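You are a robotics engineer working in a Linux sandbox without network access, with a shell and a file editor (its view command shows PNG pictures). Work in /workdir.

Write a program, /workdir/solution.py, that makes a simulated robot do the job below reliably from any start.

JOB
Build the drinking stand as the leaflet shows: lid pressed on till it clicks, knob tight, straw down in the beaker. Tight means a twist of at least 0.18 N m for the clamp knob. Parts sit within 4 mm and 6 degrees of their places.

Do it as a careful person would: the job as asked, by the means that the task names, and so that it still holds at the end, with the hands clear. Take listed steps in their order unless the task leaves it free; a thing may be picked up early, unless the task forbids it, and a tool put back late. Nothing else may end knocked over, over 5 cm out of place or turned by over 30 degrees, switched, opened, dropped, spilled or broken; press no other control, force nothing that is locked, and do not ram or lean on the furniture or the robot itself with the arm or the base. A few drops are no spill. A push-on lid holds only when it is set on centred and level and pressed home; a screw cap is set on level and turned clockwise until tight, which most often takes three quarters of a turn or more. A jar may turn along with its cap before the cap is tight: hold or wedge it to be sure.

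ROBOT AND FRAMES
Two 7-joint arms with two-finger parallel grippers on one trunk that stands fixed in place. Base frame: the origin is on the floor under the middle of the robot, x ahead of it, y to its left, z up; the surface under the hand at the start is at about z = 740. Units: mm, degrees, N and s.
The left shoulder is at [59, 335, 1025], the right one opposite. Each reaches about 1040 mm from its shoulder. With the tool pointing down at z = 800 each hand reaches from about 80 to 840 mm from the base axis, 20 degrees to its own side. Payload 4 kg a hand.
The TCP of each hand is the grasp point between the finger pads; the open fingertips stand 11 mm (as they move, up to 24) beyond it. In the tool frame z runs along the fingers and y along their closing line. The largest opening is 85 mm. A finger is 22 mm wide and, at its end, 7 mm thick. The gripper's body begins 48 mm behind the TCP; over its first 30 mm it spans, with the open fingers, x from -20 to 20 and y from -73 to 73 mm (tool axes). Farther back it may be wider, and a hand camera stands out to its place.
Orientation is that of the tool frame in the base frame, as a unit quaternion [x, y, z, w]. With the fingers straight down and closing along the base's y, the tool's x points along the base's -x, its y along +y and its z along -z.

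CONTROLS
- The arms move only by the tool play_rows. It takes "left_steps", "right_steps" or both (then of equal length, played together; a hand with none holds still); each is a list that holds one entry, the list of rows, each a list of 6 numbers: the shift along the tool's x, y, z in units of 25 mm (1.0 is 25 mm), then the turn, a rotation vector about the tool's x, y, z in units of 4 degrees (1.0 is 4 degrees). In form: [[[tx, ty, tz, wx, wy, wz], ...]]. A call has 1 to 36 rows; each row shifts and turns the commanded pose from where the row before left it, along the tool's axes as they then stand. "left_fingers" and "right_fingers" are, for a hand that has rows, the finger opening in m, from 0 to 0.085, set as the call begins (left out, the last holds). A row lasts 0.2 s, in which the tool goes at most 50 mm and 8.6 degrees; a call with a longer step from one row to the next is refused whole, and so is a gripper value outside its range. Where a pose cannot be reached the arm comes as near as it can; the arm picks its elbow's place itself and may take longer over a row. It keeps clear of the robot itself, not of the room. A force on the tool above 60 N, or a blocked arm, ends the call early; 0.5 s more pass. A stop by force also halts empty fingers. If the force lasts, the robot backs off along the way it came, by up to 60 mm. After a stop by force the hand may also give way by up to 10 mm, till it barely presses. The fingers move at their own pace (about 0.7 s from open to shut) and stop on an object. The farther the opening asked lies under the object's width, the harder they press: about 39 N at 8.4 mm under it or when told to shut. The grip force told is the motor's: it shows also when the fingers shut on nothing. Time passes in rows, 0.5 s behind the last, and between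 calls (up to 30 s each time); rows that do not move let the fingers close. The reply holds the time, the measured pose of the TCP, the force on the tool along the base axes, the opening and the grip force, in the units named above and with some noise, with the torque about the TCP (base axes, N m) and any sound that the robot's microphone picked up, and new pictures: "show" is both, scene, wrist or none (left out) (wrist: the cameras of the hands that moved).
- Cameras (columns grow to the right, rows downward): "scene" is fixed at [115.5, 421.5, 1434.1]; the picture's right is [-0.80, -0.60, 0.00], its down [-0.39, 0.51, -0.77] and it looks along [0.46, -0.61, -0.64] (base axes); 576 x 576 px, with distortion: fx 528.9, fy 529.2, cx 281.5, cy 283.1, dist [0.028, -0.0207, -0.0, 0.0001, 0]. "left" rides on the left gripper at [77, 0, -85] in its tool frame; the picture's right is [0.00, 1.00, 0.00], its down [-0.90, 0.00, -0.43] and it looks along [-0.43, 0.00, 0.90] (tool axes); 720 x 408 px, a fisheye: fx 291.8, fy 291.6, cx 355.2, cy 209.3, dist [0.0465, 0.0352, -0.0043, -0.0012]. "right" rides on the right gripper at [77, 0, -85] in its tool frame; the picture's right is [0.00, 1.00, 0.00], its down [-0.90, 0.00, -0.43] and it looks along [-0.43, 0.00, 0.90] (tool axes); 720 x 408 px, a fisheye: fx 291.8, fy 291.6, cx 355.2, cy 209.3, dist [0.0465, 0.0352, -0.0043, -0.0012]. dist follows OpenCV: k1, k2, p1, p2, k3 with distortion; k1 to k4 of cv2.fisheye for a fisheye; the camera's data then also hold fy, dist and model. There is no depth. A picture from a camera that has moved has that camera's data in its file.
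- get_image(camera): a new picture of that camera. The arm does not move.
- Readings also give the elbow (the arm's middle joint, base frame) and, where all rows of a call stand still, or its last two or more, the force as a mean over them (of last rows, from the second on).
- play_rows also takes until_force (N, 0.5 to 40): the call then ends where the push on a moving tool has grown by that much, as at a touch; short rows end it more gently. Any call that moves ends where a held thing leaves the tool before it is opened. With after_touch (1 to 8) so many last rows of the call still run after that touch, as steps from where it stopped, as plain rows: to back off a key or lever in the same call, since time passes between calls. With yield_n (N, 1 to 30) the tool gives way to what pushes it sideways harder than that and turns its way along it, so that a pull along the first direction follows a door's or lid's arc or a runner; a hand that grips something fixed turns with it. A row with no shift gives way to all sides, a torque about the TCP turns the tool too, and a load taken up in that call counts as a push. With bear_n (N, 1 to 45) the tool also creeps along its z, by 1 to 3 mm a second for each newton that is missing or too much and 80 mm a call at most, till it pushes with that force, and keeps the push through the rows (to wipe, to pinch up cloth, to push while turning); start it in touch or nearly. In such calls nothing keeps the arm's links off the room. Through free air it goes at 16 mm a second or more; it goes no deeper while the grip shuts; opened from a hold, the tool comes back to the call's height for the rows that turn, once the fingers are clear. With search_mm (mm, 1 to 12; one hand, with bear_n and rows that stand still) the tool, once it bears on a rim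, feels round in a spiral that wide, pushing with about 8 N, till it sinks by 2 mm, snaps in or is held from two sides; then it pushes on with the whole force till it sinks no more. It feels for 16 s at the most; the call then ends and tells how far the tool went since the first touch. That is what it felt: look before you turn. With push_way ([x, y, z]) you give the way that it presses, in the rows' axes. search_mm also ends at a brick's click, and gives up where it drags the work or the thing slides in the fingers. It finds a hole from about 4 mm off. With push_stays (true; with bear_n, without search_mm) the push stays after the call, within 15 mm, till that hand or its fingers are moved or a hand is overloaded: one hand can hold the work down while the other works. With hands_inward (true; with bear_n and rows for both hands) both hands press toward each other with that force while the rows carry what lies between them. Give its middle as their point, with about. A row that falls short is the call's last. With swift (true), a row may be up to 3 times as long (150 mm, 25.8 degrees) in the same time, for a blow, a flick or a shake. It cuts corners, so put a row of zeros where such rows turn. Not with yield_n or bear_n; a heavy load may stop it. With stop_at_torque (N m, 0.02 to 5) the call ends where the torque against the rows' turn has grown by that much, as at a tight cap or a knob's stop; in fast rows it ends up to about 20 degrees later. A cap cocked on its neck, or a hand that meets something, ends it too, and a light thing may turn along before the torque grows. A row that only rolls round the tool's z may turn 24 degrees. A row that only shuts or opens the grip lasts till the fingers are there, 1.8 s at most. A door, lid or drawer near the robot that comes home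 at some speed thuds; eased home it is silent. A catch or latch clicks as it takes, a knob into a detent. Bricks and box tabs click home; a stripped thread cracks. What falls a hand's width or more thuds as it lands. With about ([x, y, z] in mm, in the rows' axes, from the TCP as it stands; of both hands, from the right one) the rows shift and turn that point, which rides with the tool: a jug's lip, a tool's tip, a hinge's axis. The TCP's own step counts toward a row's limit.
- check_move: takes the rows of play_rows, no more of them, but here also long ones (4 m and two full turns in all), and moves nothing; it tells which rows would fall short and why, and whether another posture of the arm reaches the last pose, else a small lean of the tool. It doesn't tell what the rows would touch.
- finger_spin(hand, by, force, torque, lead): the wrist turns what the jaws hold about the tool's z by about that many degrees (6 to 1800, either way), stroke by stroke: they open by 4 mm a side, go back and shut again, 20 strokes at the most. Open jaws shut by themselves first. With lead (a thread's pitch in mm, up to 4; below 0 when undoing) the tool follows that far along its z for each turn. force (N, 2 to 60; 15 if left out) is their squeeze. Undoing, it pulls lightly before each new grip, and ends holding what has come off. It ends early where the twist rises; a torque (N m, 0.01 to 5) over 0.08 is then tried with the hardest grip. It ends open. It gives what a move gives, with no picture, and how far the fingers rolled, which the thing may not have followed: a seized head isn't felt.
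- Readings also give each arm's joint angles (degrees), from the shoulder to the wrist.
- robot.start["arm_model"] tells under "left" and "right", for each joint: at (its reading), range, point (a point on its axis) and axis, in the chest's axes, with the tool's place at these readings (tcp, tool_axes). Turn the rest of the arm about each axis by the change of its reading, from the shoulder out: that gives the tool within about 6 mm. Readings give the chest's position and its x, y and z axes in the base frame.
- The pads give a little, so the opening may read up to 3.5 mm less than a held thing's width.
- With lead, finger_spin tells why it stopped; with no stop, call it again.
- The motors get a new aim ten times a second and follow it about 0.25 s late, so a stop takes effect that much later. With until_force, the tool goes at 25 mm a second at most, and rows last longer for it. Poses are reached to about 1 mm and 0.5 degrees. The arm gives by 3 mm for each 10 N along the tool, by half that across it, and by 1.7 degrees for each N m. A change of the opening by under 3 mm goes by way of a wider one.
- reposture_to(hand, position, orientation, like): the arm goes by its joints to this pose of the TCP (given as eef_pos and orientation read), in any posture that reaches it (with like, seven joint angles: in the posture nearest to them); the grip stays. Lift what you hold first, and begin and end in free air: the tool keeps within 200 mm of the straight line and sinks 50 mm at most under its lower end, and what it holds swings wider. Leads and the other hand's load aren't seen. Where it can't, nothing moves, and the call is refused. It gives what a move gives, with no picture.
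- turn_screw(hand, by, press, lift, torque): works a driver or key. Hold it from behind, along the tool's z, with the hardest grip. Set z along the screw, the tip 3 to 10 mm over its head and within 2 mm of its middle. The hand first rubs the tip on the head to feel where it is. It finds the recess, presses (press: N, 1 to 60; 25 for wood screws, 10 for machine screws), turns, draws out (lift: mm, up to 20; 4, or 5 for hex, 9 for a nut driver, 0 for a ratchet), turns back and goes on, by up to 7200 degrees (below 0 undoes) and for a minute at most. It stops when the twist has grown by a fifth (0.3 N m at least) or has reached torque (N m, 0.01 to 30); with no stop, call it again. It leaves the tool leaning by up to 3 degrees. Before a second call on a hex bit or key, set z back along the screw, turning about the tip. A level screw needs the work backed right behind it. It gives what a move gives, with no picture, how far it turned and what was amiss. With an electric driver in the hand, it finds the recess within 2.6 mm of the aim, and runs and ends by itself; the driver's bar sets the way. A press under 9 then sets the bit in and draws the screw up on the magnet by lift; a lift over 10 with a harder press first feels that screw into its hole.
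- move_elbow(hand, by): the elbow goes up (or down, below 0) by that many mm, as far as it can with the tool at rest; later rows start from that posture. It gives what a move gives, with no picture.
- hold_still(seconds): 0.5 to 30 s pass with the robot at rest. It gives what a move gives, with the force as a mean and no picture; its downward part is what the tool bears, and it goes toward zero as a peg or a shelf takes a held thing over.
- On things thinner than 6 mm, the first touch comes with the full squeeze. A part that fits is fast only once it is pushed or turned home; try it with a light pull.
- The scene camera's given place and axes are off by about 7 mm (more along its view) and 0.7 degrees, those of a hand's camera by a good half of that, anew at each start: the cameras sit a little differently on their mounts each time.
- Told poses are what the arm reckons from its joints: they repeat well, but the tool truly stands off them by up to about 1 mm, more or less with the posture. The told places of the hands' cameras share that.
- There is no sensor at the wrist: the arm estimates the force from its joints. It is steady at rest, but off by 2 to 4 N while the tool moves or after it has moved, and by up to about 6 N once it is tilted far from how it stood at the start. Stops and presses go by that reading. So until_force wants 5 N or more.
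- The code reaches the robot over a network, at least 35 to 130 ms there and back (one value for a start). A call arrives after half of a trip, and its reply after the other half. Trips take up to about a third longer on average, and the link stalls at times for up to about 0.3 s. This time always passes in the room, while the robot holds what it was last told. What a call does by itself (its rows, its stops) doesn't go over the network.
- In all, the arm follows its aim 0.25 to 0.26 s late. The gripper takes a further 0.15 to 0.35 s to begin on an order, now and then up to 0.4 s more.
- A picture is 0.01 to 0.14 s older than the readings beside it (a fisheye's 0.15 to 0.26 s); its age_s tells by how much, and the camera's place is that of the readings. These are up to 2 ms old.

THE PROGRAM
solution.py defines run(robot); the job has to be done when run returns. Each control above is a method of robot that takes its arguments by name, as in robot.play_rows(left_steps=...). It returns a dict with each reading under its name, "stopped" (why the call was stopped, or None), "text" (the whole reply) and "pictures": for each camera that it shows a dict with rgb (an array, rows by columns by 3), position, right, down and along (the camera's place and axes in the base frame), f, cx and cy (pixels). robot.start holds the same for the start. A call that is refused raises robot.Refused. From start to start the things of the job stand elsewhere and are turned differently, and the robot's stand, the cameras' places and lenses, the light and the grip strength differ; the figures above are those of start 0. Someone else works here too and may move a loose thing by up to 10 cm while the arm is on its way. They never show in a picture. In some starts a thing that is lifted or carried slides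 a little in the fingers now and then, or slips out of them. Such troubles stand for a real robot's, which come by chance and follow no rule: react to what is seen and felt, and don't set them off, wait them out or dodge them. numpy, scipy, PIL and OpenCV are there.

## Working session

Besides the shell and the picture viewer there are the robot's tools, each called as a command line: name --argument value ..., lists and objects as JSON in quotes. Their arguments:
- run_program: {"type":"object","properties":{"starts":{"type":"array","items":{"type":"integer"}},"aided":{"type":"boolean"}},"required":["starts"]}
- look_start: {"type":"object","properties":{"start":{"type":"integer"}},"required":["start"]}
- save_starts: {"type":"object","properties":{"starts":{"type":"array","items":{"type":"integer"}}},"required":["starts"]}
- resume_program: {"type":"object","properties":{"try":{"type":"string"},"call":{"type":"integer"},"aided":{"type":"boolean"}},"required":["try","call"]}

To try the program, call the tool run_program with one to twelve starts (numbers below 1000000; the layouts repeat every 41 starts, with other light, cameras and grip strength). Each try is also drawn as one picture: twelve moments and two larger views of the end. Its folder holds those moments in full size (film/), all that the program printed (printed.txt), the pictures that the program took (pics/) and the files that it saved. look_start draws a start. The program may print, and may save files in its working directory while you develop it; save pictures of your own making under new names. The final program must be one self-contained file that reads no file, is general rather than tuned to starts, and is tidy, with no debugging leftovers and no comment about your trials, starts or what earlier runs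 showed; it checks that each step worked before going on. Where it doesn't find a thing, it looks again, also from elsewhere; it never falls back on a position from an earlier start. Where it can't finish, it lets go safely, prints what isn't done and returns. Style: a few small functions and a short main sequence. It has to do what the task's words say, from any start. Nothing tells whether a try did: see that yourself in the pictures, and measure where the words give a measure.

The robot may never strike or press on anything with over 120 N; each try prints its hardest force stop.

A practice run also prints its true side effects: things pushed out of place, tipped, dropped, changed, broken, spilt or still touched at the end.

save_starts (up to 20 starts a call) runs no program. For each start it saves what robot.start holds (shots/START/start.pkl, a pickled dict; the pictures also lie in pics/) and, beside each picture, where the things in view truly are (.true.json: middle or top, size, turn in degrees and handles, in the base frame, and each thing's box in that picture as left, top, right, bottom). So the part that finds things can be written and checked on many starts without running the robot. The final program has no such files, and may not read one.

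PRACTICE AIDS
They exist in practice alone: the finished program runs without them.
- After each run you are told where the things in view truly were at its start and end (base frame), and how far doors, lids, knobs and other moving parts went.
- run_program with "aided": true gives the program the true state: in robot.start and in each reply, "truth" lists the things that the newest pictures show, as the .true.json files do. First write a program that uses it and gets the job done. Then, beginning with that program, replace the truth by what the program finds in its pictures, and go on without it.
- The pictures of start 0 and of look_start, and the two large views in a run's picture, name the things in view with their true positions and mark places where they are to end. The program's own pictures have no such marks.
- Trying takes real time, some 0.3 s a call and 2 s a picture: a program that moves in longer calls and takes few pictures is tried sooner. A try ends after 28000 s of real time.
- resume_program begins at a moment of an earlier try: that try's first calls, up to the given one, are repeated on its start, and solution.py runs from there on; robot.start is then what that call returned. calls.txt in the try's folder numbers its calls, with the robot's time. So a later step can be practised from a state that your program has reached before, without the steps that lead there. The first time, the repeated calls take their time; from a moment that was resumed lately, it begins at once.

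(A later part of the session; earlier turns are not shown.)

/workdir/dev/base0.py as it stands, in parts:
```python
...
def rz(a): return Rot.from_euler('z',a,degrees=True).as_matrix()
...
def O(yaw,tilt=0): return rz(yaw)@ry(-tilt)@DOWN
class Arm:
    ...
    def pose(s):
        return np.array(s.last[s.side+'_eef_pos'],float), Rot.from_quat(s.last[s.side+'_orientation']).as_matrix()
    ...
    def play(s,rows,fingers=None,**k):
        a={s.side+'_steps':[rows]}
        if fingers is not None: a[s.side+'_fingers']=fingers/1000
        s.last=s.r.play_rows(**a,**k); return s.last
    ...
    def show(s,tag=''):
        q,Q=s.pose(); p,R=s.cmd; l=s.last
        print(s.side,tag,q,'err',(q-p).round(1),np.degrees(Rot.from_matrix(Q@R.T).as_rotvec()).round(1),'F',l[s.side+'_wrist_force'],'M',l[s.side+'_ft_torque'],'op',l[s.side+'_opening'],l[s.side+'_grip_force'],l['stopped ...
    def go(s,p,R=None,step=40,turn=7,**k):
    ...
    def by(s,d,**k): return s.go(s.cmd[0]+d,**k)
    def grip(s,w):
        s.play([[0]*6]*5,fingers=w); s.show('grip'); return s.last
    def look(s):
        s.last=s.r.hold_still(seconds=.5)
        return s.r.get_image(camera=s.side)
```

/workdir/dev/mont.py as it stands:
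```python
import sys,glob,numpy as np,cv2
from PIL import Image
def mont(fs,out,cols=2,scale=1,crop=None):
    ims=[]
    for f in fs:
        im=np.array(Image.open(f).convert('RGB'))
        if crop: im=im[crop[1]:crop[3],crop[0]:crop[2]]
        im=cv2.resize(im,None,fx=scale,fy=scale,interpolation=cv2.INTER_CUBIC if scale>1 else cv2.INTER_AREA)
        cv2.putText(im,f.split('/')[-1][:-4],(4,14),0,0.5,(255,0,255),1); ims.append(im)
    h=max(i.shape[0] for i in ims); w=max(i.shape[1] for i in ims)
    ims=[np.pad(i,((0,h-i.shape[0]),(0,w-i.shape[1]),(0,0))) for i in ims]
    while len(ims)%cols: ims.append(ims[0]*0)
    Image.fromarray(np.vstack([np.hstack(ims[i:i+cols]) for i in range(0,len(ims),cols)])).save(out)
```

```bash
cd /workdir; cat dev/base0.py > solution.py; cat >> solution.py <<'EOF'
def ext(w): return 24.7-57.1+np.sqrt(57.15**2-(w/2-5.2)**2)
def run(robot):
    L=Arm(robot,'left'); R=Arm(robot,'right'); T={}
    def turn(p,yaw,tilt=0):
        y0=turn.yaw; p0=R.cmd[0]; n=int(abs(yaw-y0)//120)+1
        for i in range(1,n+1): R.go(p0+(np.array(p)-p0)*i/n,O(y0+(yaw-y0)*i/n,tilt))
        turn.yaw=yaw
    turn.yaw=0
    def tcp(tip,yaw,tilt,w): return np.array(tip,float)-ext(w)*O(yaw,tilt)[:,2]
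    def truth(*ns):
        r=R.look()
        for t in r['truth']:
            T[t['name']]=t
            if t['name'] in ns: print('   TRUE',{k:v for k,v in t.items() if k not in('box','size')})
    def pick(tip,yaw,tilt,w,op,zs):
        p=tcp(tip,yaw,tilt,w); turn([p[0],p[1],zs],yaw,tilt); R.grip(op); R.go(p+[0,0,30]); R.look(); R.go(p,step=10); R.grip(0); R.by([0,0,35],step=10); R.look()
        assert R.last['right_opening']>3
    S=np.array([560,-90,0.]); B=np.array([560,-168,0.])
    R.go([450,-168,930]); R.go([450,120,900]); truth('beaker lid'); R.go([480,170,860]); truth('beaker lid')
    c=T['beaker lid']['centre']
    pick([c[0],c[1],753],0,0,21,42,850); R.go([450,100,900]); R.go([450,-168,920])
    p=tcp(B+[0,0,870],0,0,21); R.go(p+[0,0,25]); R.look(); R.go(p-[0,0,12],step=3,until_force=6); truth('slim beaker','beaker lid')
    for f in (10,15,20,25,30,35,40):
        R.play([[0]*6]*8,bear_n=f); R.show(f'bear {f}'); print(R.last['right_mean force'])
        if 'click' in R.last['text']: break
    print(R.last['text']); print(R.last.keys())
    R.cmd=R.pose(); R.grip(42); R.by([0,0,70]); truth('slim beaker','beaker lid','stand base','straw guide')
    R.go([560,-168,985]); turn([640,-42,985],-80,0); truth('straw guide')
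    t=T['straw guide']; g=np.array([*t['centre'][:2],0])+rz(t['yaw'])@[-37+40,0,742]
    pick(g,t['yaw']-180,0,12,32,900); R.go([690,-42,900]); R.go([640,-42,990])
    p=tcp(S+[0,-40,902],-270,0,12); turn([p[0],p[1],990],-270); R.go(p+[0,0,34]); R.look()
    R.go(p-[0,0,4],step=3,until_force=6); print('nominal',p); truth('straw guide','square post')
    R.grip(32); R.by([0,0,60]); truth('straw guide','square post','stand base')
    turn([411,-212,1000],0); truth('clamp knob'); c=T['clamp knob']['centre']
    pick([c[0],c[1],752],0,0,34,55,900); p=tcp(S+[0,0,928],0,0,34); R.go([411,-212,990]); turn([p[0],p[1],990],0); R.go(p+[0,0,18]); R.look(); R.go(p-[0,0,5],step=2,until_force=6); truth('clamp knob','stand base')
EOF
```

```text
(no output)
```

resume_program --try "008_start0" --call 91 --aided true

```text
start 0: the program crashed; ended at 179 s after 17 calls; force stops 0; side effects: none; picture: runs/009_start0/film.png
truly, at the start (base frame, mm): square post middle [503.0, -294.0, 831.0], turned -66.0 degrees; beaker ring middle [421.0, 22.0, 748.0], turned 82.0 degrees; spacer tube middle [593.0, 42.0, 790.0], turned -64.0 degrees; slim beaker middle [595.0, 109.0, 796.0], turned 5.0 degrees; straw guide middle [693.0, -42.0, 748.0], turned 100.0 degrees; steel straw middle [530.0, -356.0, 857.0], turned -66.0 degrees; beaker lid middle [525.0, 200.0, 752.0], turned 89.0 degrees; clamp knob middle [411.0, -212.0, 752.0], turned -178.0 degrees; parts block middle [515.0, -321.0, 755.0], turned -66.0 degrees; stand base middle [560.0, -140.0, 759.0], turned -90.0 degrees
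truly, at the end (base frame, mm): square post middle [560.0, -90.0, 839.0], turned -90.0 degrees; beaker ring middle [560.0, -139.0, 792.0], turned -90.0 degrees; spacer tube middle [560.0, -90.0, 850.0], turned -90.0 degrees; slim beaker middle [559.0, -168.0, 808.0], turned 5.0 degrees; straw guide middle [693.0, -42.0, 748.0], turned 100.0 degrees; steel straw middle [530.0, -356.0, 857.0], turned -66.0 degrees; beaker lid middle [482.0, 172.0, 752.0], turned 89.0 degrees; clamp knob middle [411.0, -212.0, 752.0], turned -178.0 degrees; stand base middle [560.0, -140.0, 759.0], turned -90.0 degrees; leaflet middle [861.0, -18.0, 873.0], turned -89.0 degrees; tomato pizza slice middle [470.0, 720.0, 763.0], turned -87.0 degrees
right go [ 450.4 -167.7  930.5] err [0.4 0.3 0.5] [0. 0. 0.] F [-0.1, -1.3, -1.9] M [0.02, -0.06, 0.23] op 80.8 0.1  
right go [450.1 119.2 901.4] err [ 0.1 -0.8  1.4] [0. 0. 0.] F [0.4, -0.6, -1.8] M [0.18, 0.21, 0.06] op 80.8 0.1  
   TRUE {'name': 'beaker lid', 'centre': [525.0, 200.0, 752.0], 'yaw': 89.0, 'tilt': 0, 'foot_top_z': [740.0, 765.0]}
right go [480.1 169.2 860.6] err [ 0.1 -0.8  0.6] [-0.1  0.2 -0. ] F [1.1, 0.1, 0.3] M [0.0, 0.31, 0.2] op 80.8 0.1  
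   TRUE {'name': 'beaker lid', 'centre': [525.0, 200.0, 752.0], 'yaw': 89.0, 'tilt': 0, 'foot_top_z': [740.0, 765.0]}
right go [524.1 199.5 850.2] err [-0.9 -0.5  0.2] [-0.2  0.2 -0.1] F [0.8, -1.3, -0.1] M [0.17, 0.2, 0.1] op 80.8 0.1  
right grip [524.3 199.3 849.9] err [-0.7 -0.7 -0.1] [-0.3  0.2 -0.1] F [0.3, -0.3, -0.9] M [0.1, 0.05, 0.29] op 42.5 0.0  
right go [523.4 200.1 807.3] err [-1.6  0.1 -0.2] [-0.2  0.2  0. ] F [0.1, 0.3, 0.3] M [0.16, 0.08, 0.17] op 42.5 0.0  
right go [524.  199.4 777.9] err [-1.  -0.6  0.4] [-0.2  0.2 -0.1] F [1.1, -0.4, 0.4] M [0.07, 0.14, 0.19] op 42.5 0.0  
right grip [523.7 199.8 777.7] err [-1.3 -0.2  0.2] [-0.1  0.2 -0.1] F [1.2, -0.1, -1.3] M [0.03, 0.07, 0.13] op 0.0 28.4  
right go [524.1 199.8 812.9] err [-0.9 -0.2  0.4] [-0.1  0.2 -0.1] F [0.5, -1.1, -1.9] M [0.14, -0.05, 0.19] op 0.0 28.5  
Traceback (most recent call last):
  File "solution.py", line 66, in run
    pick([c[0],c[1],753],0,0,21,42,850); R.go([450,100,900]); R.go([450,-168,920])
    ~~~~^^^^^^^^^^^^^^^^^^^^^^^^^^^^^^^
  File "solution.py", line 62, in pick
    assert R.last['right_opening']>3
           ^^^^^^^^^^^^^^^^^^^^^^^^^
AssertionError
```

```bash
cd /workdir; python -c "
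import sys,glob; sys.path.insert(0,'dev')
from mont import mont
fs=sorted(glob.glob('runs/009_start0/pics/*right.png'))
print(len(fs),fs)
mont(fs[-4:],'/tmp/a.png',cols=2,scale=1)
"; cat runs/009_start0/calls.txt | tail -18
```

```text
5 ['runs/009_start0/pics/115_right.png', 'runs/009_start0/pics/120_right.png', 'runs/009_start0/pics/123_right.png', 'runs/009_start0/pics/129_right.png', 'runs/009_start0/pics/134_right.png']
91 158.8 s get_image
92 160.7 s play_rows
93 163.6 s play_rows
94 164.7 s hold_still
95 164.7 s get_image
96 165.7 s play_rows
97 166.7 s hold_still
98 166.8 s get_image
99 167.8 s play_rows
100 170.7 s play_rows
101 171.7 s play_rows
102 172.7 s hold_still
103 172.8 s get_image
104 173.9 s play_rows
105 176.1 s play_rows
106 177.4 s play_rows
107 178.5 s hold_still
108 178.5 s get_image
```

View /tmp/a.png

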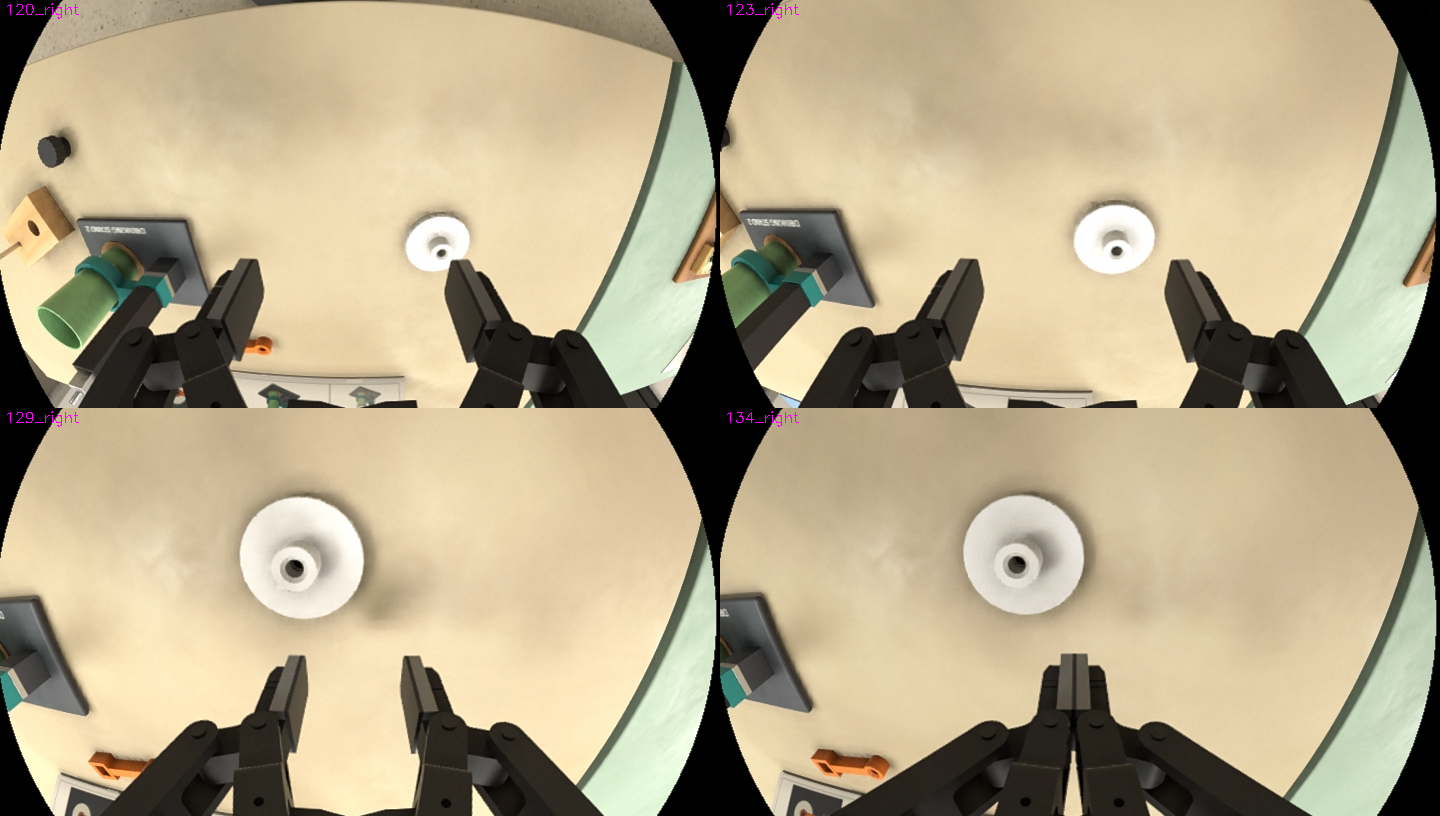

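```bash
cd /workdir; python - <<'EOF'
s=open('solution.py').read()
s=s.replace("R.go([450,-168,930]); R.go([450,120,900]); truth('beaker lid'); R.go([480,170,860]); truth('beaker lid')","truth('beaker lid')")
open('solution.py','w').write(s)
EOF
```

```text
(no output)
```

resume_program --try "009_start0" --call 103 --aided true

```text
start 0: the program ran to its end; ended at 281 s after 82 calls; force stops 0; side effects: ds knob is still touched; picture: runs/010_start0/film.png
truly, at the start (base frame, mm): square post middle [503.0, -294.0, 831.0], turned -66.0 degrees; beaker ring middle [421.0, 22.0, 748.0], turned 82.0 degrees; spacer tube middle [593.0, 42.0, 790.0], turned -64.0 degrees; slim beaker middle [595.0, 109.0, 796.0], turned 5.0 degrees; straw guide middle [693.0, -42.0, 748.0], turned 100.0 degrees; steel straw middle [530.0, -356.0, 857.0], turned -66.0 degrees; beaker lid middle [525.0, 200.0, 752.0], turned 89.0 degrees; clamp knob middle [411.0, -212.0, 752.0], turned -178.0 degrees; parts block middle [515.0, -321.0, 755.0], turned -66.0 degrees; stand base middle [560.0, -140.0, 759.0], turned -90.0 degrees
truly, at the end (base frame, mm): square post middle [560.0, -91.0, 839.0], turned -90.0 degrees; beaker ring middle [561.0, -139.0, 792.0], turned -89.0 degrees; spacer tube middle [560.0, -91.0, 850.0], turned -89.0 degrees; slim beaker middle [563.0, -167.0, 808.0], turned 5.0 degrees; straw guide middle [560.0, -128.0, 907.0], turned -90.0 degrees; steel straw middle [530.0, -356.0, 857.0], turned -66.0 degrees; beaker lid middle [563.0, -167.0, 870.0], turned 89.0 degrees; clamp knob middle [562.0, -90.0, 938.0], turned -178.0 degrees; stand base middle [560.0, -140.0, 759.0], turned -90.0 degrees; parts block middle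 [515.0, -321.0, 755.0], turned -66.0 degrees; leaflet middle [861.0, -18.0, 873.0], turned -89.0 degrees; tomato pizza slice middle [470.0, 720.0, 763.0], turned -87.0 degrees
: [560.0, -128.0, 907.0], 'yaw': -90.0, 'tilt': 3, 'foot_top_z': [896.0, 917.0]}
   TRUE {'name': 'stand base', 'centre': [560.0, -140.0, 759.0], 'yaw': -90.0, 'tilt': 0, 'foot_top_z': [740.0, 778.0]}
right go [ 510.4 -155.7  991.2] err [-0.2  1.1  0.3] [-0.1  0.1 -0.1] F [0.4, 0.9, -1.0] M [0.02, 0.12, 0.14] op 31.7 0.1  
right go [ 460.1 -183.3  997.1] err [-0.7  1.1  1.7] [-0.1 -0.1 -0.2] F [0.8, 0.0, -0.3] M [0.08, 0.06, 0.06] op 31.7 0.0  
right go [ 411.2 -210.9 1002. ] err [0.2 1.1 2. ] [-0.2  0.2  0.1] F [1.6, 0.6, -1.1] M [0.02, 0.28, 0.25] op 31.7 0.0  
   TRUE {'name': 'clamp knob', 'centre': [411.0, -212.0, 752.0], 'yaw': -178.0, 'tilt': 0, 'foot_top_z': [740.0, 765.0]}
right go [ 409.6 -210.9  902.2] err [-1.4  1.1  2.2] [-0.3  0.5 -0.1] F [0.5, -0.6, 0.2] M [0.1, 0.1, 0.11] op 31.7 0.0  
right grip [ 409.7 -211.2  903. ] err [-1.3  0.8  3. ] [-0.2  0.5 -0.1] F [2.3, 0.3, -0.7] M [-0.01, 0.3, 0.18] op 54.7 0.1  
right go [ 409.6 -211.1  808.1] err [-1.4  0.9  2.6] [-0.3  0.5 -0.1] F [0.7, 0.1, -0.6] M [0.08, 0.06, 0.18] op 54.7 0.0  
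right go [ 409.9 -211.6  777.6] err [-1.1  0.4  2.1] [-0.2  0.3 -0.2] F [1.3, -0.4, 0.1] M [0.08, 0.25, 0.04] op 54.7 0.0  
right grip [ 409.9 -211.5  777.9] err [-1.1  0.5  2.4] [-0.2  0.3 -0.1] F [0.8, -0.2, -0.5] M [0.07, 0.09, 0.23] op 34.0 39.2  
right go [ 409.9 -211.3  813.2] err [-1.1  0.7  2.7] [-0.2  0.3 -0.2] F [0.5, 1.2, -2.6] M [-0.28, 0.0, 0.21] op 34.0 38.5  
right go [ 410.4 -210.7  992.9] err [-0.6  1.3  2.9] [-0.2  0.3 -0.1] F [0.4, -0.2, -2.7] M [0.09, 0.18, 0.15] op 34.0 39.0  
right go [559.8 -89.4 991.9] err [-0.2  0.6  1.9] [-0.2  0.3 -0.1] F [0.9, 1.5, -2.2] M [-0.27, 0.09, 0.12] op 34.0 39.0  
right go [559.9 -88.5 970.8] err [-0.1  1.5  1.3] [-0.3  0.3 -0.1] F [1.0, -0.7, -1.0] M [0.22, 0.16, 0.16] op 34.0 38.2  
right go [560.6 -89.4 963.9] err [ 0.6  0.6 17.4] [-0.2  0.2 -0.2] F [0.7, 0.6, 0.2] M [-0.01, 0.23, 0.19] op 34.0 38.7 stopped in row 8 (right hand): the force on the tool changed by as much as was asked; the commanded pose now lies on the row's line, as far along as the tool got ["stopped in row 8 (right hand): the force on the tool changed by as much as was asked; the commanded pose now lies on the row's line, as far along as the tool got"]
   TRUE {'name': 'clamp knob', 'centre': [562.0, -90.0, 938.0], 'yaw': -178.0, 'tilt': 0, 'foot_top_z': [926.0, 951.0]}
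   TRUE {'name': 'stand base', 'centre': [560.0, -140.0, 759.0], 'yaw': -90.0, 'tilt': 0, 'foot_top_z': [740.0, 778.0]}
```

```bash
cd /workdir; head -90 runs/010_start0/printed.txt | cut -c1-260;  python -c "
import sys,glob; sys.path.insert(0,'dev')
from mont import mont
fs=sorted(glob.glob('runs/010_start0/pics/*right.png'))
print(len(fs),fs)
mont(fs[2:],'/tmp/a.png',cols=4,scale=1,crop=(130,0,590,408))
"; tail -12 runs/010_start0/calls.txt
```

```text
   TRUE {'name': 'beaker lid', 'centre': [482.0, 172.0, 752.0], 'yaw': 89.0, 'tilt': 0, 'foot_top_z': [740.0, 765.0]}
right go [481.9 170.9 849.9] err [-0.1 -1.1 -0.1] [ 0.1 -0.3 -0.1] F [0.2, 0.5, -2.0] M [-0.01, 0.01, 0.12] op 42.5 0.1  
right grip [482.2 171.2 849.7] err [ 0.2 -0.8 -0.3] [ 0.  -0.1 -0.1] F [0.7, 0.0, -1.2] M [-0.03, 0.07, 0.21] op 42.5 0.1  
right go [482.8 171.4 806.7] err [ 0.8 -0.6 -0.8] [ 0.  -0.1 -0.1] F [0.6, -0.9, -0.2] M [0.15, -0.03, 0.2] op 42.5 0.1  
right go [482.  171.5 776.6] err [ 0.  -0.5 -0.9] [ 0.  -0.1  0. ] F [1.0, 0.1, 0.3] M [0.1, 0.19, 0.16] op 42.5 0.1  
right grip [482.2 171.5 777. ] err [ 0.2 -0.5 -0.5] [ 0.  -0.1 -0.1] F [0.5, 0.5, -0.7] M [0.07, 0.13, 0.16] op 22.0 38.8  
right go [481.8 171.7 812.5] err [-0.2 -0.3 -0. ] [ 0.  -0.1 -0.1] F [0.9, -0.7, -0.7] M [0.18, 0.2, 0.2] op 22.0 38.8  
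right go [450.1  98.9 899.6] err [ 0.1 -1.1 -0.4] [ 0.  -0.1 -0.1] F [2.1, 0.5, -2.1] M [0.13, 0.27, 0.11] op 22.0 39.3  
right go [ 449.9 -168.6  919.7] err [-0.1 -0.6 -0.3] [ 0.1 -0.1  0. ] F [2.1, -0.9, -1.1] M [0.26, 0.32, 0.08] op 22.0 38.8  
right go [ 560.6 -168.4  918.7] err [ 0.6 -0.4 -0.8] [ 0.   0.  -0.1] F [1.7, -1.2, -2.1] M [0.28, 0.07, 0.26] op 22.0 38.8  
right go [ 561.3 -167.7  898.5] err [ 1.3  0.3 16. ] [0.2 0.  0. ] F [0.4, -0.9, 0.3] M [0.09, 0.19, 0.14] op 22.0 38.7 stopped in row 10 (right hand): the force on the tool changed by as much as was asked; the commanded pose now lies on the row's line, as far
   TRUE {'name': 'slim beaker', 'centre': [559.0, -168.0, 808.0], 'yaw': 5.0, 'tilt': 0, 'foot_top_z': [752.0, 864.0]}
   TRUE {'name': 'beaker lid', 'centre': [560.0, -168.0, 875.0], 'yaw': 89.0, 'tilt': 5, 'foot_top_z': [859.0, 890.0]}
right bear 10 [ 560.8 -167.6  894.5] err [-0.5  0.1 -4. ] [-0.  -0.5 -0. ] F [0.3, -1.1, 9.8] M [0.13, 0.15, 0.03] op 22.0 39.0  
[0.48, -1.03, 7.68]
right bear 15 [ 560.8 -167.6  893.9] err [-0.5  0.1 -4.6] [-0.  -0.5  0.1] F [-1.8, -0.6, 14.7] M [-0.08, -0.02, 0.04] op 22.0 38.6  ['heard: snap']
[-1.51, -0.93, 13.86]
right bear 20 [ 561.2 -167.3  893.7] err [-0.1  0.4 -4.8] [-0.1 -0.5  0.1] F [-1.7, -1.3, 19.8] M [-0.13, 0.22, 0.07] op 22.0 39.0  
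[-2.09, -0.77, 19.42]
right bear 25 [ 561.4 -166.9  893.3] err [ 0.1  0.8 -5.2] [-0.  -0.7  0.1] F [-1.9, -1.0, 25.5] M [0.07, 0.21, 0.14] op 22.0 39.0  
[-2.48, -1.08, 23.99]
right bear 30 [ 562.4 -166.8  891.5] err [ 1.1  0.9 -7. ] [-0.  -0.7  0.1] F [-2.4, -2.5, 29.8] M [-0.06, 0.41, 0.15] op 22.0 39.0  
[-2.71, -1.49, 28.54]
right bear 35 [ 562.5 -166.7  891.5] err [ 1.2  1.  -7. ] [-0. -1. -0.] F [-1.5, -1.6, 35.1] M [0.01, 0.26, 0.21] op 22.0 39.1  
[-1.47, -2.31, 34.31]
right bear 40 [ 563.1 -165.9  891.2] err [ 1.8  1.8 -7.3] [-0.1 -1.  -0. ] F [-3.0, -2.5, 39.1] M [-0.04, 0.24, 0.14] op 22.0 38.7  
[-3.4, -2.71, 38.98]
clock: 208.6
left_eef_pos: [349.2, 450.0, 1100.5]
left_orientation: [-0.002, 1.0, 0.0, 0.0]
left_wrist_force: [-0.2, 0.7, 0.4]
left_mean force: [0.02, 0.78, 0.16]
left_ft_torque: [-0.06, -0.05, 0.14]
left_opening: 85.1
left_grip_force: 0.0
left_joint angles: [-87.7, 33.0, -106.1, 94.8, 31.7, 94.7, 161.3]
left_elbow: [55.9, 554.2, 1381.1]
right_eef_pos: [563.1, -165.9, 891.2]
right_orientation: [0.0, 1.0, 0.001, 0.009]
right_wrist_force: [-3.0, -2.5, 39.1]
right_mean force: [-3.4, -2.71, 38.98]
right_ft_torque: [-0.04, 0.24, 0.14]
right_opening: 22.0
right_grip_force: 38.7
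right_joint angles: [-11.0, 50.0, -56.6, 82.1, 43.3, 70.1, 129.7]
right_elbow: [371.1, -399.1, 1299.0]
right joints allow a turn about the tool's z of: [360.0, -60.0]
chest position: [-0.8, 0.2, 1024.8]
chest axes: [[1.0, 0.0, 0.0009], [0.0, 1.0, -0.0002], [-0.0009, 0.0002, 1.0]]
dict_keys(['stopped', 'text', 'clock', 'left_eef_pos', 'left_orientation', 'left_wrist_force', 'left_mean force', 'left_ft_torque', 'left_opening', 'left_grip_force', 'left_joint angles', 'left_elbow', 'right_eef_pos', 'right_orientation', 'right_wrist_force',
right grip [ 563.3 -166.7  891.6] err [ 0.2 -0.8  0.4] [0. 0. 0.] F [0.4, -1.2, -1.3] M [0.28, 0.02, 0.16] op 41.6 0.0  
right go [ 561.7 -168.9  937.6] err [ -1.4  -3.  -23.6] [-0.1  0.8 -0. ] F [1.3, 0.4, -0.8] M [0.01, 0.09, 0.12] op 41.6 0.2  
   TRUE {'name': 'slim beaker', 'centre': [563.0, -167.0, 808.0], 'yaw': 5.0, 'tilt': 0, 'foot_top_z': [752.0, 864.0]}
   TRUE {'name': 'straw guide', 'centre': [693.0, -42.0, 748.0], 'yaw': 100.0, 'tilt': 0, 'foot_top_z': [740.0, 756.0]}
   TRUE {'name': 'beaker lid', 'centre': [563.0, -167.0, 870.0], 'yaw': 89.0, 'tilt': 0, 'foot_top_z': [857.0, 882.0]}
   TRUE {'name': 'stand base', 'centre': [560.0, -140.0, 759.0], 'yaw': -90.0, 'tilt': 0, 'foot_top_z': [740.0, 778.0]}
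right go [ 559.6 -166.9  984.5] err [-0.4  1.1 -0.5] [-0.   0.   0.1] F [1.2, -0.1, -0.7] M [-0.13, 0.24, 0.08] op 41.6 0.0  
right go [640.  -41.2 983.8] err [ 0.   0.8 -1.2] [ 0.1  0.5 -0. ] F [2.1, 0.2, -1.6] M [0.04, 0.31, 0.19] op 41.6 0.0  
   TRUE {'name': 'straw guide', 'centre': [693.0, -42.0, 748.0], 'yaw': 100.0, 'tilt': 0, 'foot_top_z': [740.0, 756.0]}
right go [692.1 -38.2 898.6] err [-0.4  0.8 -1.4] [0.1 0.3 0.1] F [-0.4, 0.7, -0.5] M [-0.03, -0.03, 0.21] op 41.6 0.0  
right grip [692.4 -38.7 898.7] err [-0.1  0.3 -1.3] [0.1 0.3 0.1] F [0.3, -0.6, -1.4] M [0.13, 0.12, 0.23] op 31.7 0.1  
right go [692.4 -38.3 796.7] err [-0.1  0.7 -0. ] [0.1 0.2 0.1] F [2.0, -1.2, -0.4] M [0.26, 0.29, 0.2] op 31.7 0.0  
right go [692.1 -38.2 766.1] err [-0.4  0.8 -0.6] [0.1 0.2 0.1] F [0.1, -0.9, 1.2] M [0.28, 0.11, 0.08] op 31.7 0.1  
right grip [692.1 -38.2 766.2] err [-0.4  0.8 -0.5] [0.1 0.2 0.1] F [-0.2, -0.8, 0.1] M [0.18, 0.02, 0.02] op 12.1 38.6  
right go [691.6 -38.  801.3] err [-0.9  1.  -0.4] [0.1 0.3 0.1] F [1.1, 0.4, -1.5] M [0.04, 0.29, 0.19] op 12.1 38.7  
right go [689.4 -40.8 899.2] err [-0.6  1.2 -0.8] [0.1 0.3 0.1] F [0.6, 0.1, -0.8] M [0.03, 0.15, 0.05] op 12.1 38.8  
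right go [639.7 -42.1 989.4] err [-0.3 -0.1 -0.6] [0.1 0.3 0.1] F [0.2, 0.9, -1.9] M [-0.15, 0.15, 0.09] op 12.1 39.0  
right go [600.  -85.5 989.3] err [ 0.   0.5 -0.7] [ 0.2  0.1 -0.1] F [1.5, 1.0, -0.6] M [-0.05, 0.19, 0.05] op 12.1 38.8  
right go [ 560.2 -128.7  989.9] err [ 0.2  1.3 -0.1] [ 0.1  0.2 -0.1] F [1.5, 0.6, -2.1] M [0.04, 0.27, 0.2] op 12.1 38.8  
right go [ 560.6 -129.2  961. ] err [0.6 0.8 0.3] [ 0.2  0.1 -0. ] F [0.8, 0.0, -0.8] M [-0.07, 0.08, 0.1] op 12.1 38.7  
right go [ 560.4 -129.2  926.3] err [0.4 0.8 3.6] [0.3 0.  0.1] F [-0.5, -0.4, -0.1] M [-0.06, 0.09, 0.29] op 12.1 38.9 stopped in row 13 (right hand): the force on the tool changed by as much as was asked; the commanded pose now lies on the row's line, as far
nominal [ 560.         -130.          926.74440043]
   TRUE {'name': 'square post', 'centre': [560.0, -89.0, 840.0], 'yaw': -90.0, 'tilt': 1, 'foot_top_z': [753.0, 926.0]}
   TRUE {'name': 'straw guide', 'centre': [560.0, -125.0, 908.0], 'yaw': -90.0, 'tilt': 0, 'foot_top_z': [900.0, 917.0]}
right grip [ 559.7 -128.4  926.2] err [-0.7  0.8 -0.1] [0. 0. 0.] F [1.0, -0.5, -0.6] M [0.17, 0.19, 0.07] op 31.7 0.2  
right go [ 559.7 -128.4  986.6] err [-0.7  0.8  0.3] [-0.2  0.1 -0.1] F [-0.4, -0.2, -2.6] M [0.19, -0.02, 0.17] op 31.7 0.1  
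   TRUE {'name': 'square post', 'centre': [560.0, -91.0, 839.0], 'yaw': -90.0, 'tilt': 0, 'foot_top_z': [753.0, 926.0]}
   TRUE {'name': 'straw guide', 'centre': [560.0, -128.0, 907.0], 'yaw': -90.0, 'tilt': 3, 'foot_top_z': [896.0, 917.0]}
   TRUE {'name': 'stand base', 'centre': [560.0, -140.0, 759.0], 'yaw': -90.0, 'tilt': 0, 'foot_top_z': [740.0, 778.0]}
right go [ 510.4 -155.7  991.2] err [-0.2  1.1  0.3] [-0.1  0.1 -0.1] F [0.4, 0.9, -1.0] M [0.02, 0.12, 0.14] op 31.7 0.1  
right go [ 460.1 -183.3  997.1] err [-0.7  1.1  1.7] [-0.1 -0.1 -0.2] F [0.8, 0.0, -0.3] M [0.08, 0.06, 0.06] op 31.7 0.0  
right go [ 411.2 -210.9 1002. ] err [0.2 1.1 2. ] [-0.2  0.2  0.1] F [1.6, 0.6, -1.1] M [0.02, 0.28, 0.25] op 31.7 0.0  
   TRUE {'name': 'clamp knob', 'centre': [411.0, -212.0, 752.0], 'yaw': -178.0, 'tilt': 0, 'foot_top_z': [740.0, 765.0]}
right go [ 409.6 -210.9  902.2] err [-1.4  1.1  2.2] [-0.3  0.5 -0.1] F [0.5, -0.6, 0.2] M [0.1, 0.1, 0.11] op 31.7 0.0  
right grip [ 409.7 -211.2  903. ] err [-1.3  0.8  3. ] [-0.2  0.5 -0.1] F [2.3, 0.3, -0.7] M [-0.01, 0.3, 0.18] op 54.7 0.1  
right go [ 409.6 -211.1  808.1] err [-1.4  0.9  2.6] [-0.3  0.5 -0.1] F [0.7, 0.1, -0.6] M [0.08, 0.06, 0.18] op 54.7 0.0  
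right go [ 409.9 -211.6  777.6] err [-1.1  0.4  2.1] [-0.2  0.3 -0.2] F [1.3, -0.4, 0.1] M [0.08, 0.25, 0.04] op 54.7 0.0  
right grip [ 409.9 -211.5  777.9] err [-1.1  0.5  2.4] [-0.2  0.3 -0.1] F [0.8, -0.2, -0.5] M [0.07, 0.09, 0.23] op 34.0 39.2  
right go [ 409.9 -211.3  813.2] err [-1.1  0.7  2.7] [-0.2  0.3 -0.2] F [0.5, 1.2, -2.6] M [-0.28, 0.0, 0.21] op 34.0 38.5  
right go [ 410.4 -210.7  992.9] err [-0.6  1.3  2.9] [-0.2  0.3 -0.1] F [0.4, -0.2, -2.7] M [0.09, 0.18, 0.15] op 34.0 39.0  
18 ['runs/010_start0/pics/130_right.png', 'runs/010_start0/pics/132_right.png', 'runs/010_start0/pics/138_right.png', 'runs/010_start0/pics/143_right.png', 'runs/010_start0/pics/149_right.png', 'runs/010_start0/pics/152_right.png', 'runs/010_start0/pics/165_right.png', 'runs/010_start0/pics/169_right.png', 'runs/010_start0/pics/175_right.png', 'runs/010_start0/pics/180_right.png', 'runs/010_start0/pics/188_right.png', 'runs/010_start0/pics/192_right.png', 'runs/010_start0/pics/196_right.png', 'runs/010_start0/pics/202_right.png', 'runs/010_start0/pics/207_right.png', 'runs/010_start0/pics/212_right.png', 'runs/010_start0/pics/218_right.png', 'runs/010_start0/pics/221_right.png']
174 268.7 s play_rows
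175 270.2 s play_rows
176 271.3 s hold_still
177 271.3 s get_image
178 272.9 s play_rows
179 275.2 s play_rows
180 276.8 s play_rows
181 277.9 s hold_still
182 277.9 s get_image
183 280.0 s play_rows
184 281.1 s hold_still
185 281.1 s get_image
```

View /tmp/a.png

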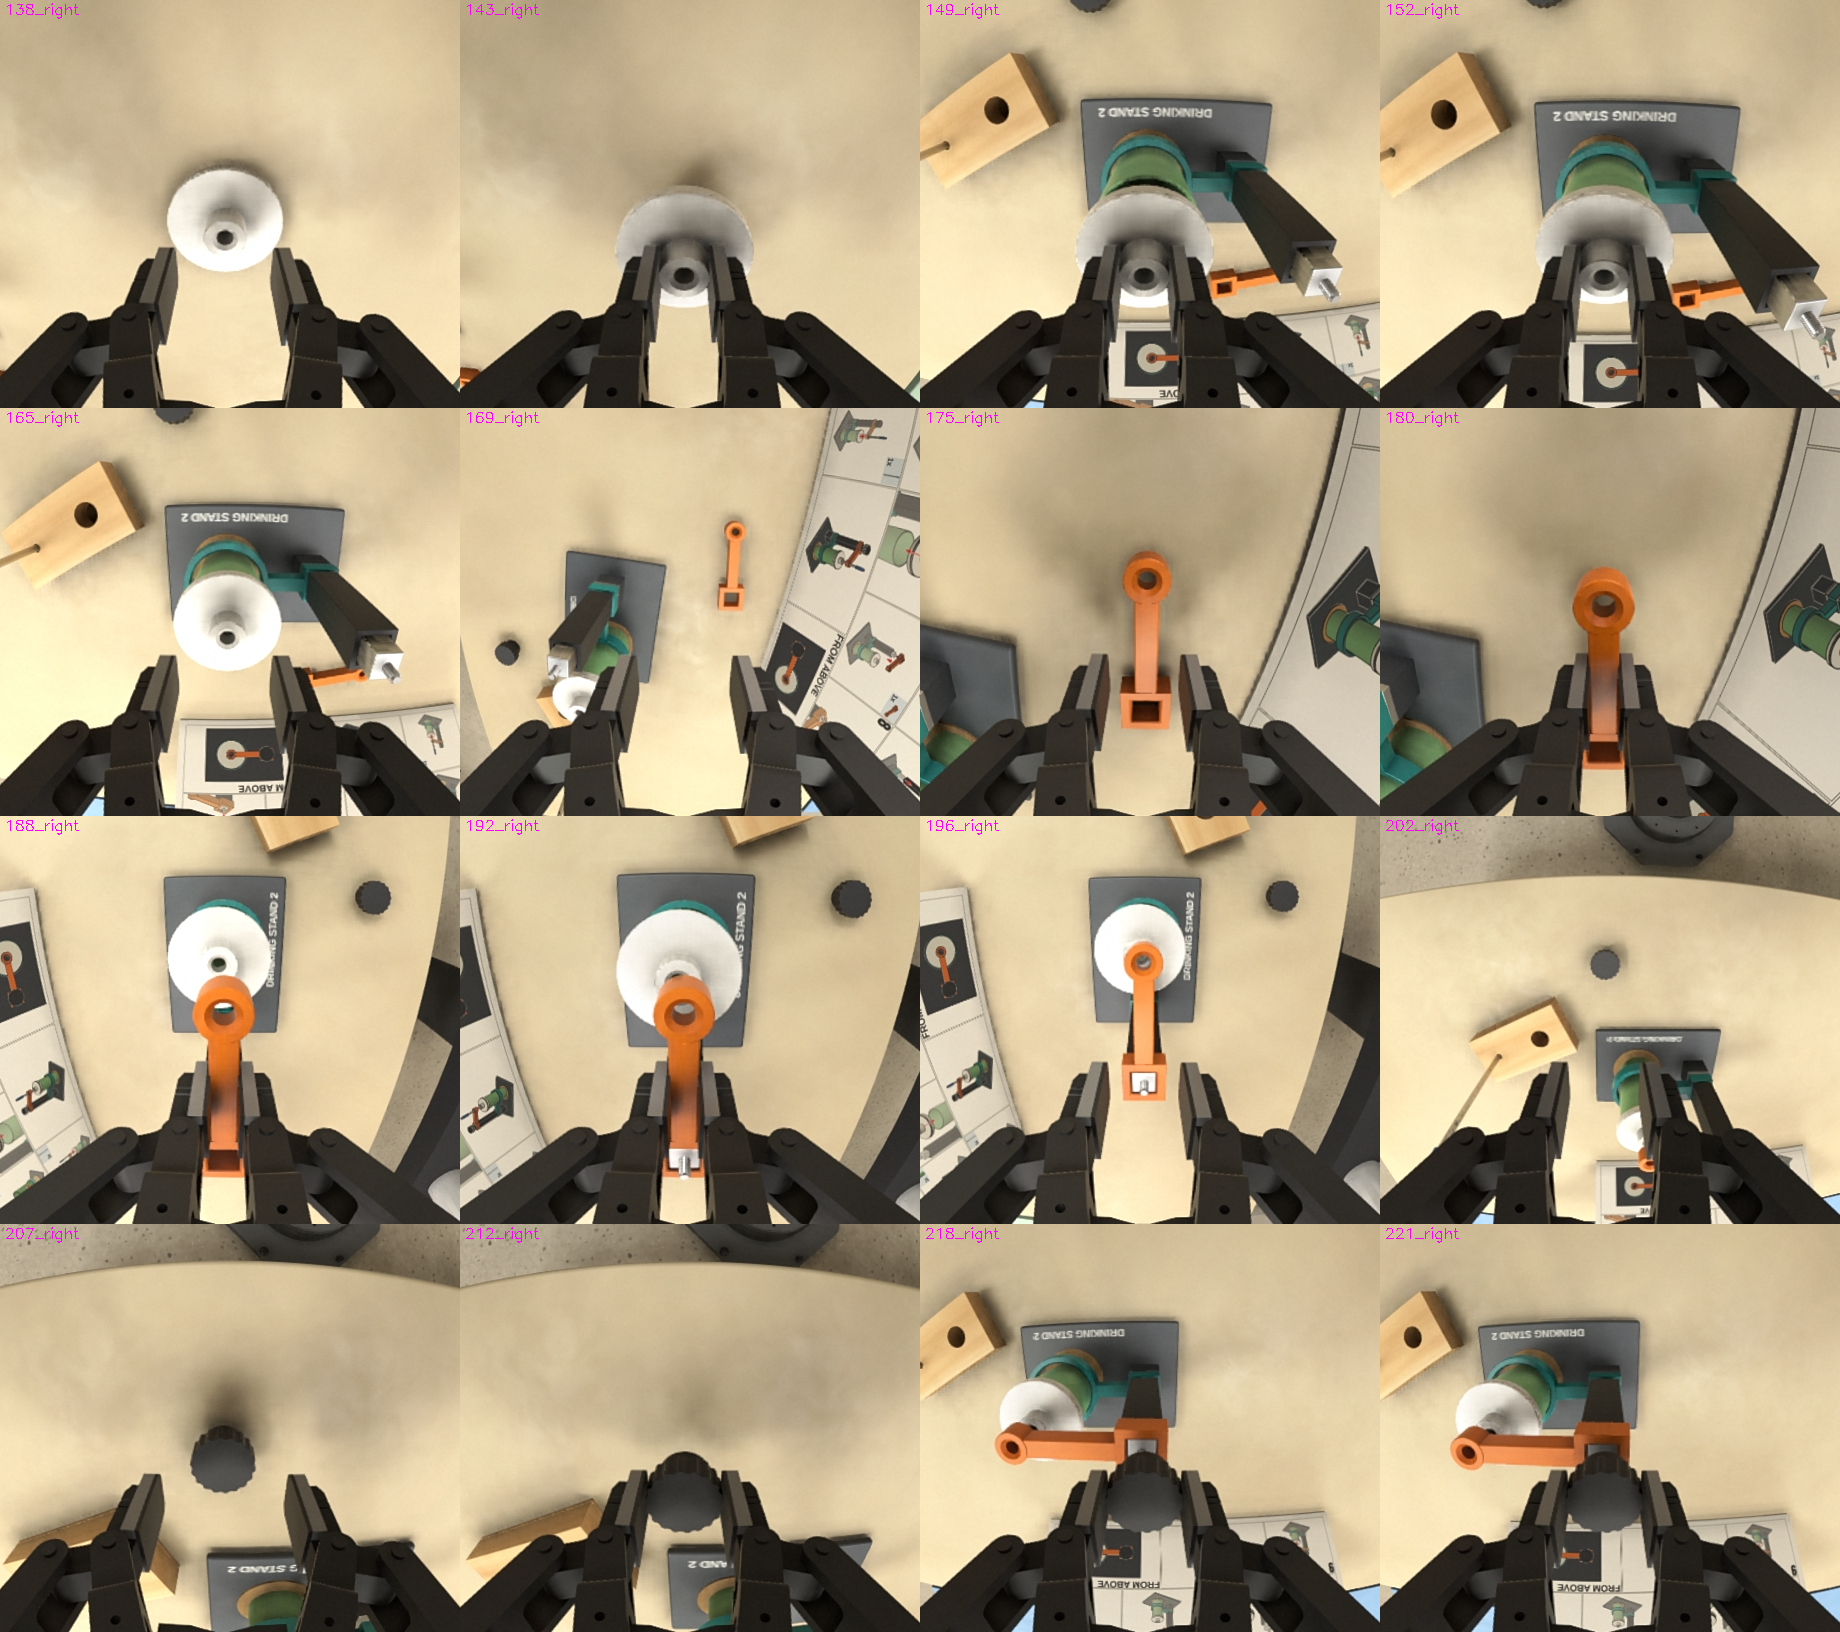

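```bash
cd /workdir; python - <<'EOF'
s=open('solution.py').read()
i=s.index("    truth('beaker lid')\n    c=T")
s=s[:i]+'''    R.play([[0]*6]*3,bear_n=8,search_mm=4); R.show('search'); truth('clamp knob','square post','stand base','straw guide')
    for k in range(4):
        R.last=r=robot.finger_spin(hand='right',by=720,force=15,torque=0.25,lead=1.0); R.show('spin'); print(r['text'][-400:]); print([k for k in r if not k.startswith(('left','right_'))])
        truth('clamp knob','square post','stand base','straw guide')
        if 'twist' in r['text'] or 'tight' in r['text']: break
'''
open('solution.py','w').write(s)
EOF
```

```text
(no output)
```

resume_program --try "010_start0" --call 185 --aided true

```text
start 0: the program ran to its end; ended at 494 s after 15 calls; force stops 0; side effects: none; picture: runs/011_start0/film.png
truly, at the start (base frame, mm): square post middle [503.0, -294.0, 831.0], turned -66.0 degrees; beaker ring middle [421.0, 22.0, 748.0], turned 82.0 degrees; spacer tube middle [593.0, 42.0, 790.0], turned -64.0 degrees; slim beaker middle [595.0, 109.0, 796.0], turned 5.0 degrees; straw guide middle [693.0, -42.0, 748.0], turned 100.0 degrees; steel straw middle [530.0, -356.0, 857.0], turned -66.0 degrees; beaker lid middle [525.0, 200.0, 752.0], turned 89.0 degrees; clamp knob middle [411.0, -212.0, 752.0], turned -178.0 degrees; parts block middle [515.0, -321.0, 755.0], turned -66.0 degrees; stand base middle [560.0, -140.0, 759.0], turned -90.0 degrees
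truly, at the end (base frame, mm): square post middle [560.0, -90.0, 839.0], turned -90.0 degrees; beaker ring middle [562.0, -139.0, 792.0], turned -88.0 degrees; spacer tube middle [560.0, -90.0, 850.0], turned -89.0 degrees; slim beaker middle [561.0, -168.0, 808.0], turned 2.0 degrees; straw guide middle [560.0, -127.0, 908.0], turned -90.0 degrees; steel straw middle [530.0, -356.0, 857.0], turned -66.0 degrees; beaker lid middle [561.0, -168.0, 870.0], turned 86.0 degrees; clamp knob middle [560.0, -90.0, 928.0], turned 57.0 degrees; stand base middle [560.0, -140.0, 759.0], turned -90.0 degrees; parts block middle [515.0, -321.0, 755.0], turned -66.0 degrees; leaflet middle [861.0, -18.0, 873.0], turned -89.0 degrees; tomato pizza slice middle [470.0, 720.0, 763.0], turned -87.0 degrees
-140.0, 759.0], 'yaw': -90.0, 'tilt': 0, 'foot_top_z': [740.0, 778.0]}
right spin [560.2 -90.9 956.1] err [-0.3 -1.9 -7.9] [  2.   -0.5 179.1] F [-0.1, 0.0, -0.6] M [0.06, 0.14, 0.21] op 49.1 0.0  ['fingers rolled: 720.0', 'strokes: 6']
009, -0.005]
right_wrist_force: [-0.1, 0.0, -0.6]
right_mean force: [-0.02, 0.47, -0.82]
right_ft_torque: [0.06, 0.14, 0.21]
right_opening: 49.1
right_grip_force: 0.0
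right_joint angles: [23.8, 37.8, -2.0, 69.2, 0.2, 73.6, -26.6]
right_elbow: [298.0, -231.1, 1357.1]
chest position: [-0.1, -0.0, 1025.0]
chest axes: [[1.0, 0.0, 0.0], [0.0, 1.0, 0.0], [0.0, 0.0, 1.0]]
fingers rolled: 720.0
strokes: 6
['stopped', 'text', 'clock', 'chest position', 'chest axes', 'fingers rolled', 'strokes', 'truth', 'pictures']
   TRUE {'name': 'square post', 'centre': [560.0, -90.0, 839.0], 'yaw': -92.0, 'tilt': 0, 'foot_top_z': [753.0, 926.0]}
   TRUE {'name': 'straw guide', 'centre': [559.0, -128.0, 908.0], 'yaw': -92.0, 'tilt': 0, 'foot_top_z': [899.0, 916.0]}
   TRUE {'name': 'clamp knob', 'centre': [560.0, -90.0, 929.0], 'yaw': -175.0, 'tilt': 0, 'foot_top_z': [916.0, 941.0]}
   TRUE {'name': 'stand base', 'centre': [560.0, -140.0, 759.0], 'yaw': -90.0, 'tilt': 0, 'foot_top_z': [740.0, 778.0]}
right spin [560.9 -92.3 955.9] err [ 0.4 -3.3 -8.1] [  1.7  -0.9 111.2] F [1.6, -0.3, -0.3] M [0.2, 0.25, 0.21] op 50.0 0.0 the twist at the wrist rose to the torque asked for ['fingers rolled: 97.0', 'strokes: 3', 'stopped: the twist at the wrist rose to the torque asked for']
force: [1.43, -0.31, -0.37]
right_ft_torque: [0.2, 0.25, 0.21]
right_opening: 50.0
right_grip_force: 0.0
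right_joint angles: [32.0, 37.3, 14.1, 70.8, -10.4, 73.0, -86.7]
right_elbow: [280.0, -198.9, 1359.0]
chest position: [-0.1, -0.0, 1025.0]
chest axes: [[1.0, 0.0, 0.0], [0.0, 1.0, 0.0], [0.0, 0.0, 1.0]]
fingers rolled: 97.0
strokes: 3
stopped: the twist at the wrist rose to the torque asked for
['stopped', 'text', 'clock', 'chest position', 'chest axes', 'fingers rolled', 'strokes', 'truth', 'pictures']
   TRUE {'name': 'square post', 'centre': [560.0, -90.0, 839.0], 'yaw': -90.0, 'tilt': 0, 'foot_top_z': [753.0, 926.0]}
   TRUE {'name': 'straw guide', 'centre': [560.0, -127.0, 908.0], 'yaw': -90.0, 'tilt': 0, 'foot_top_z': [900.0, 916.0]}
   TRUE {'name': 'clamp knob', 'centre': [560.0, -90.0, 928.0], 'yaw': 57.0, 'tilt': 0, 'foot_top_z': [916.0, 941.0]}
   TRUE {'name': 'stand base', 'centre': [560.0, -140.0, 759.0], 'yaw': -90.0, 'tilt': 0, 'foot_top_z': [740.0, 778.0]}
```

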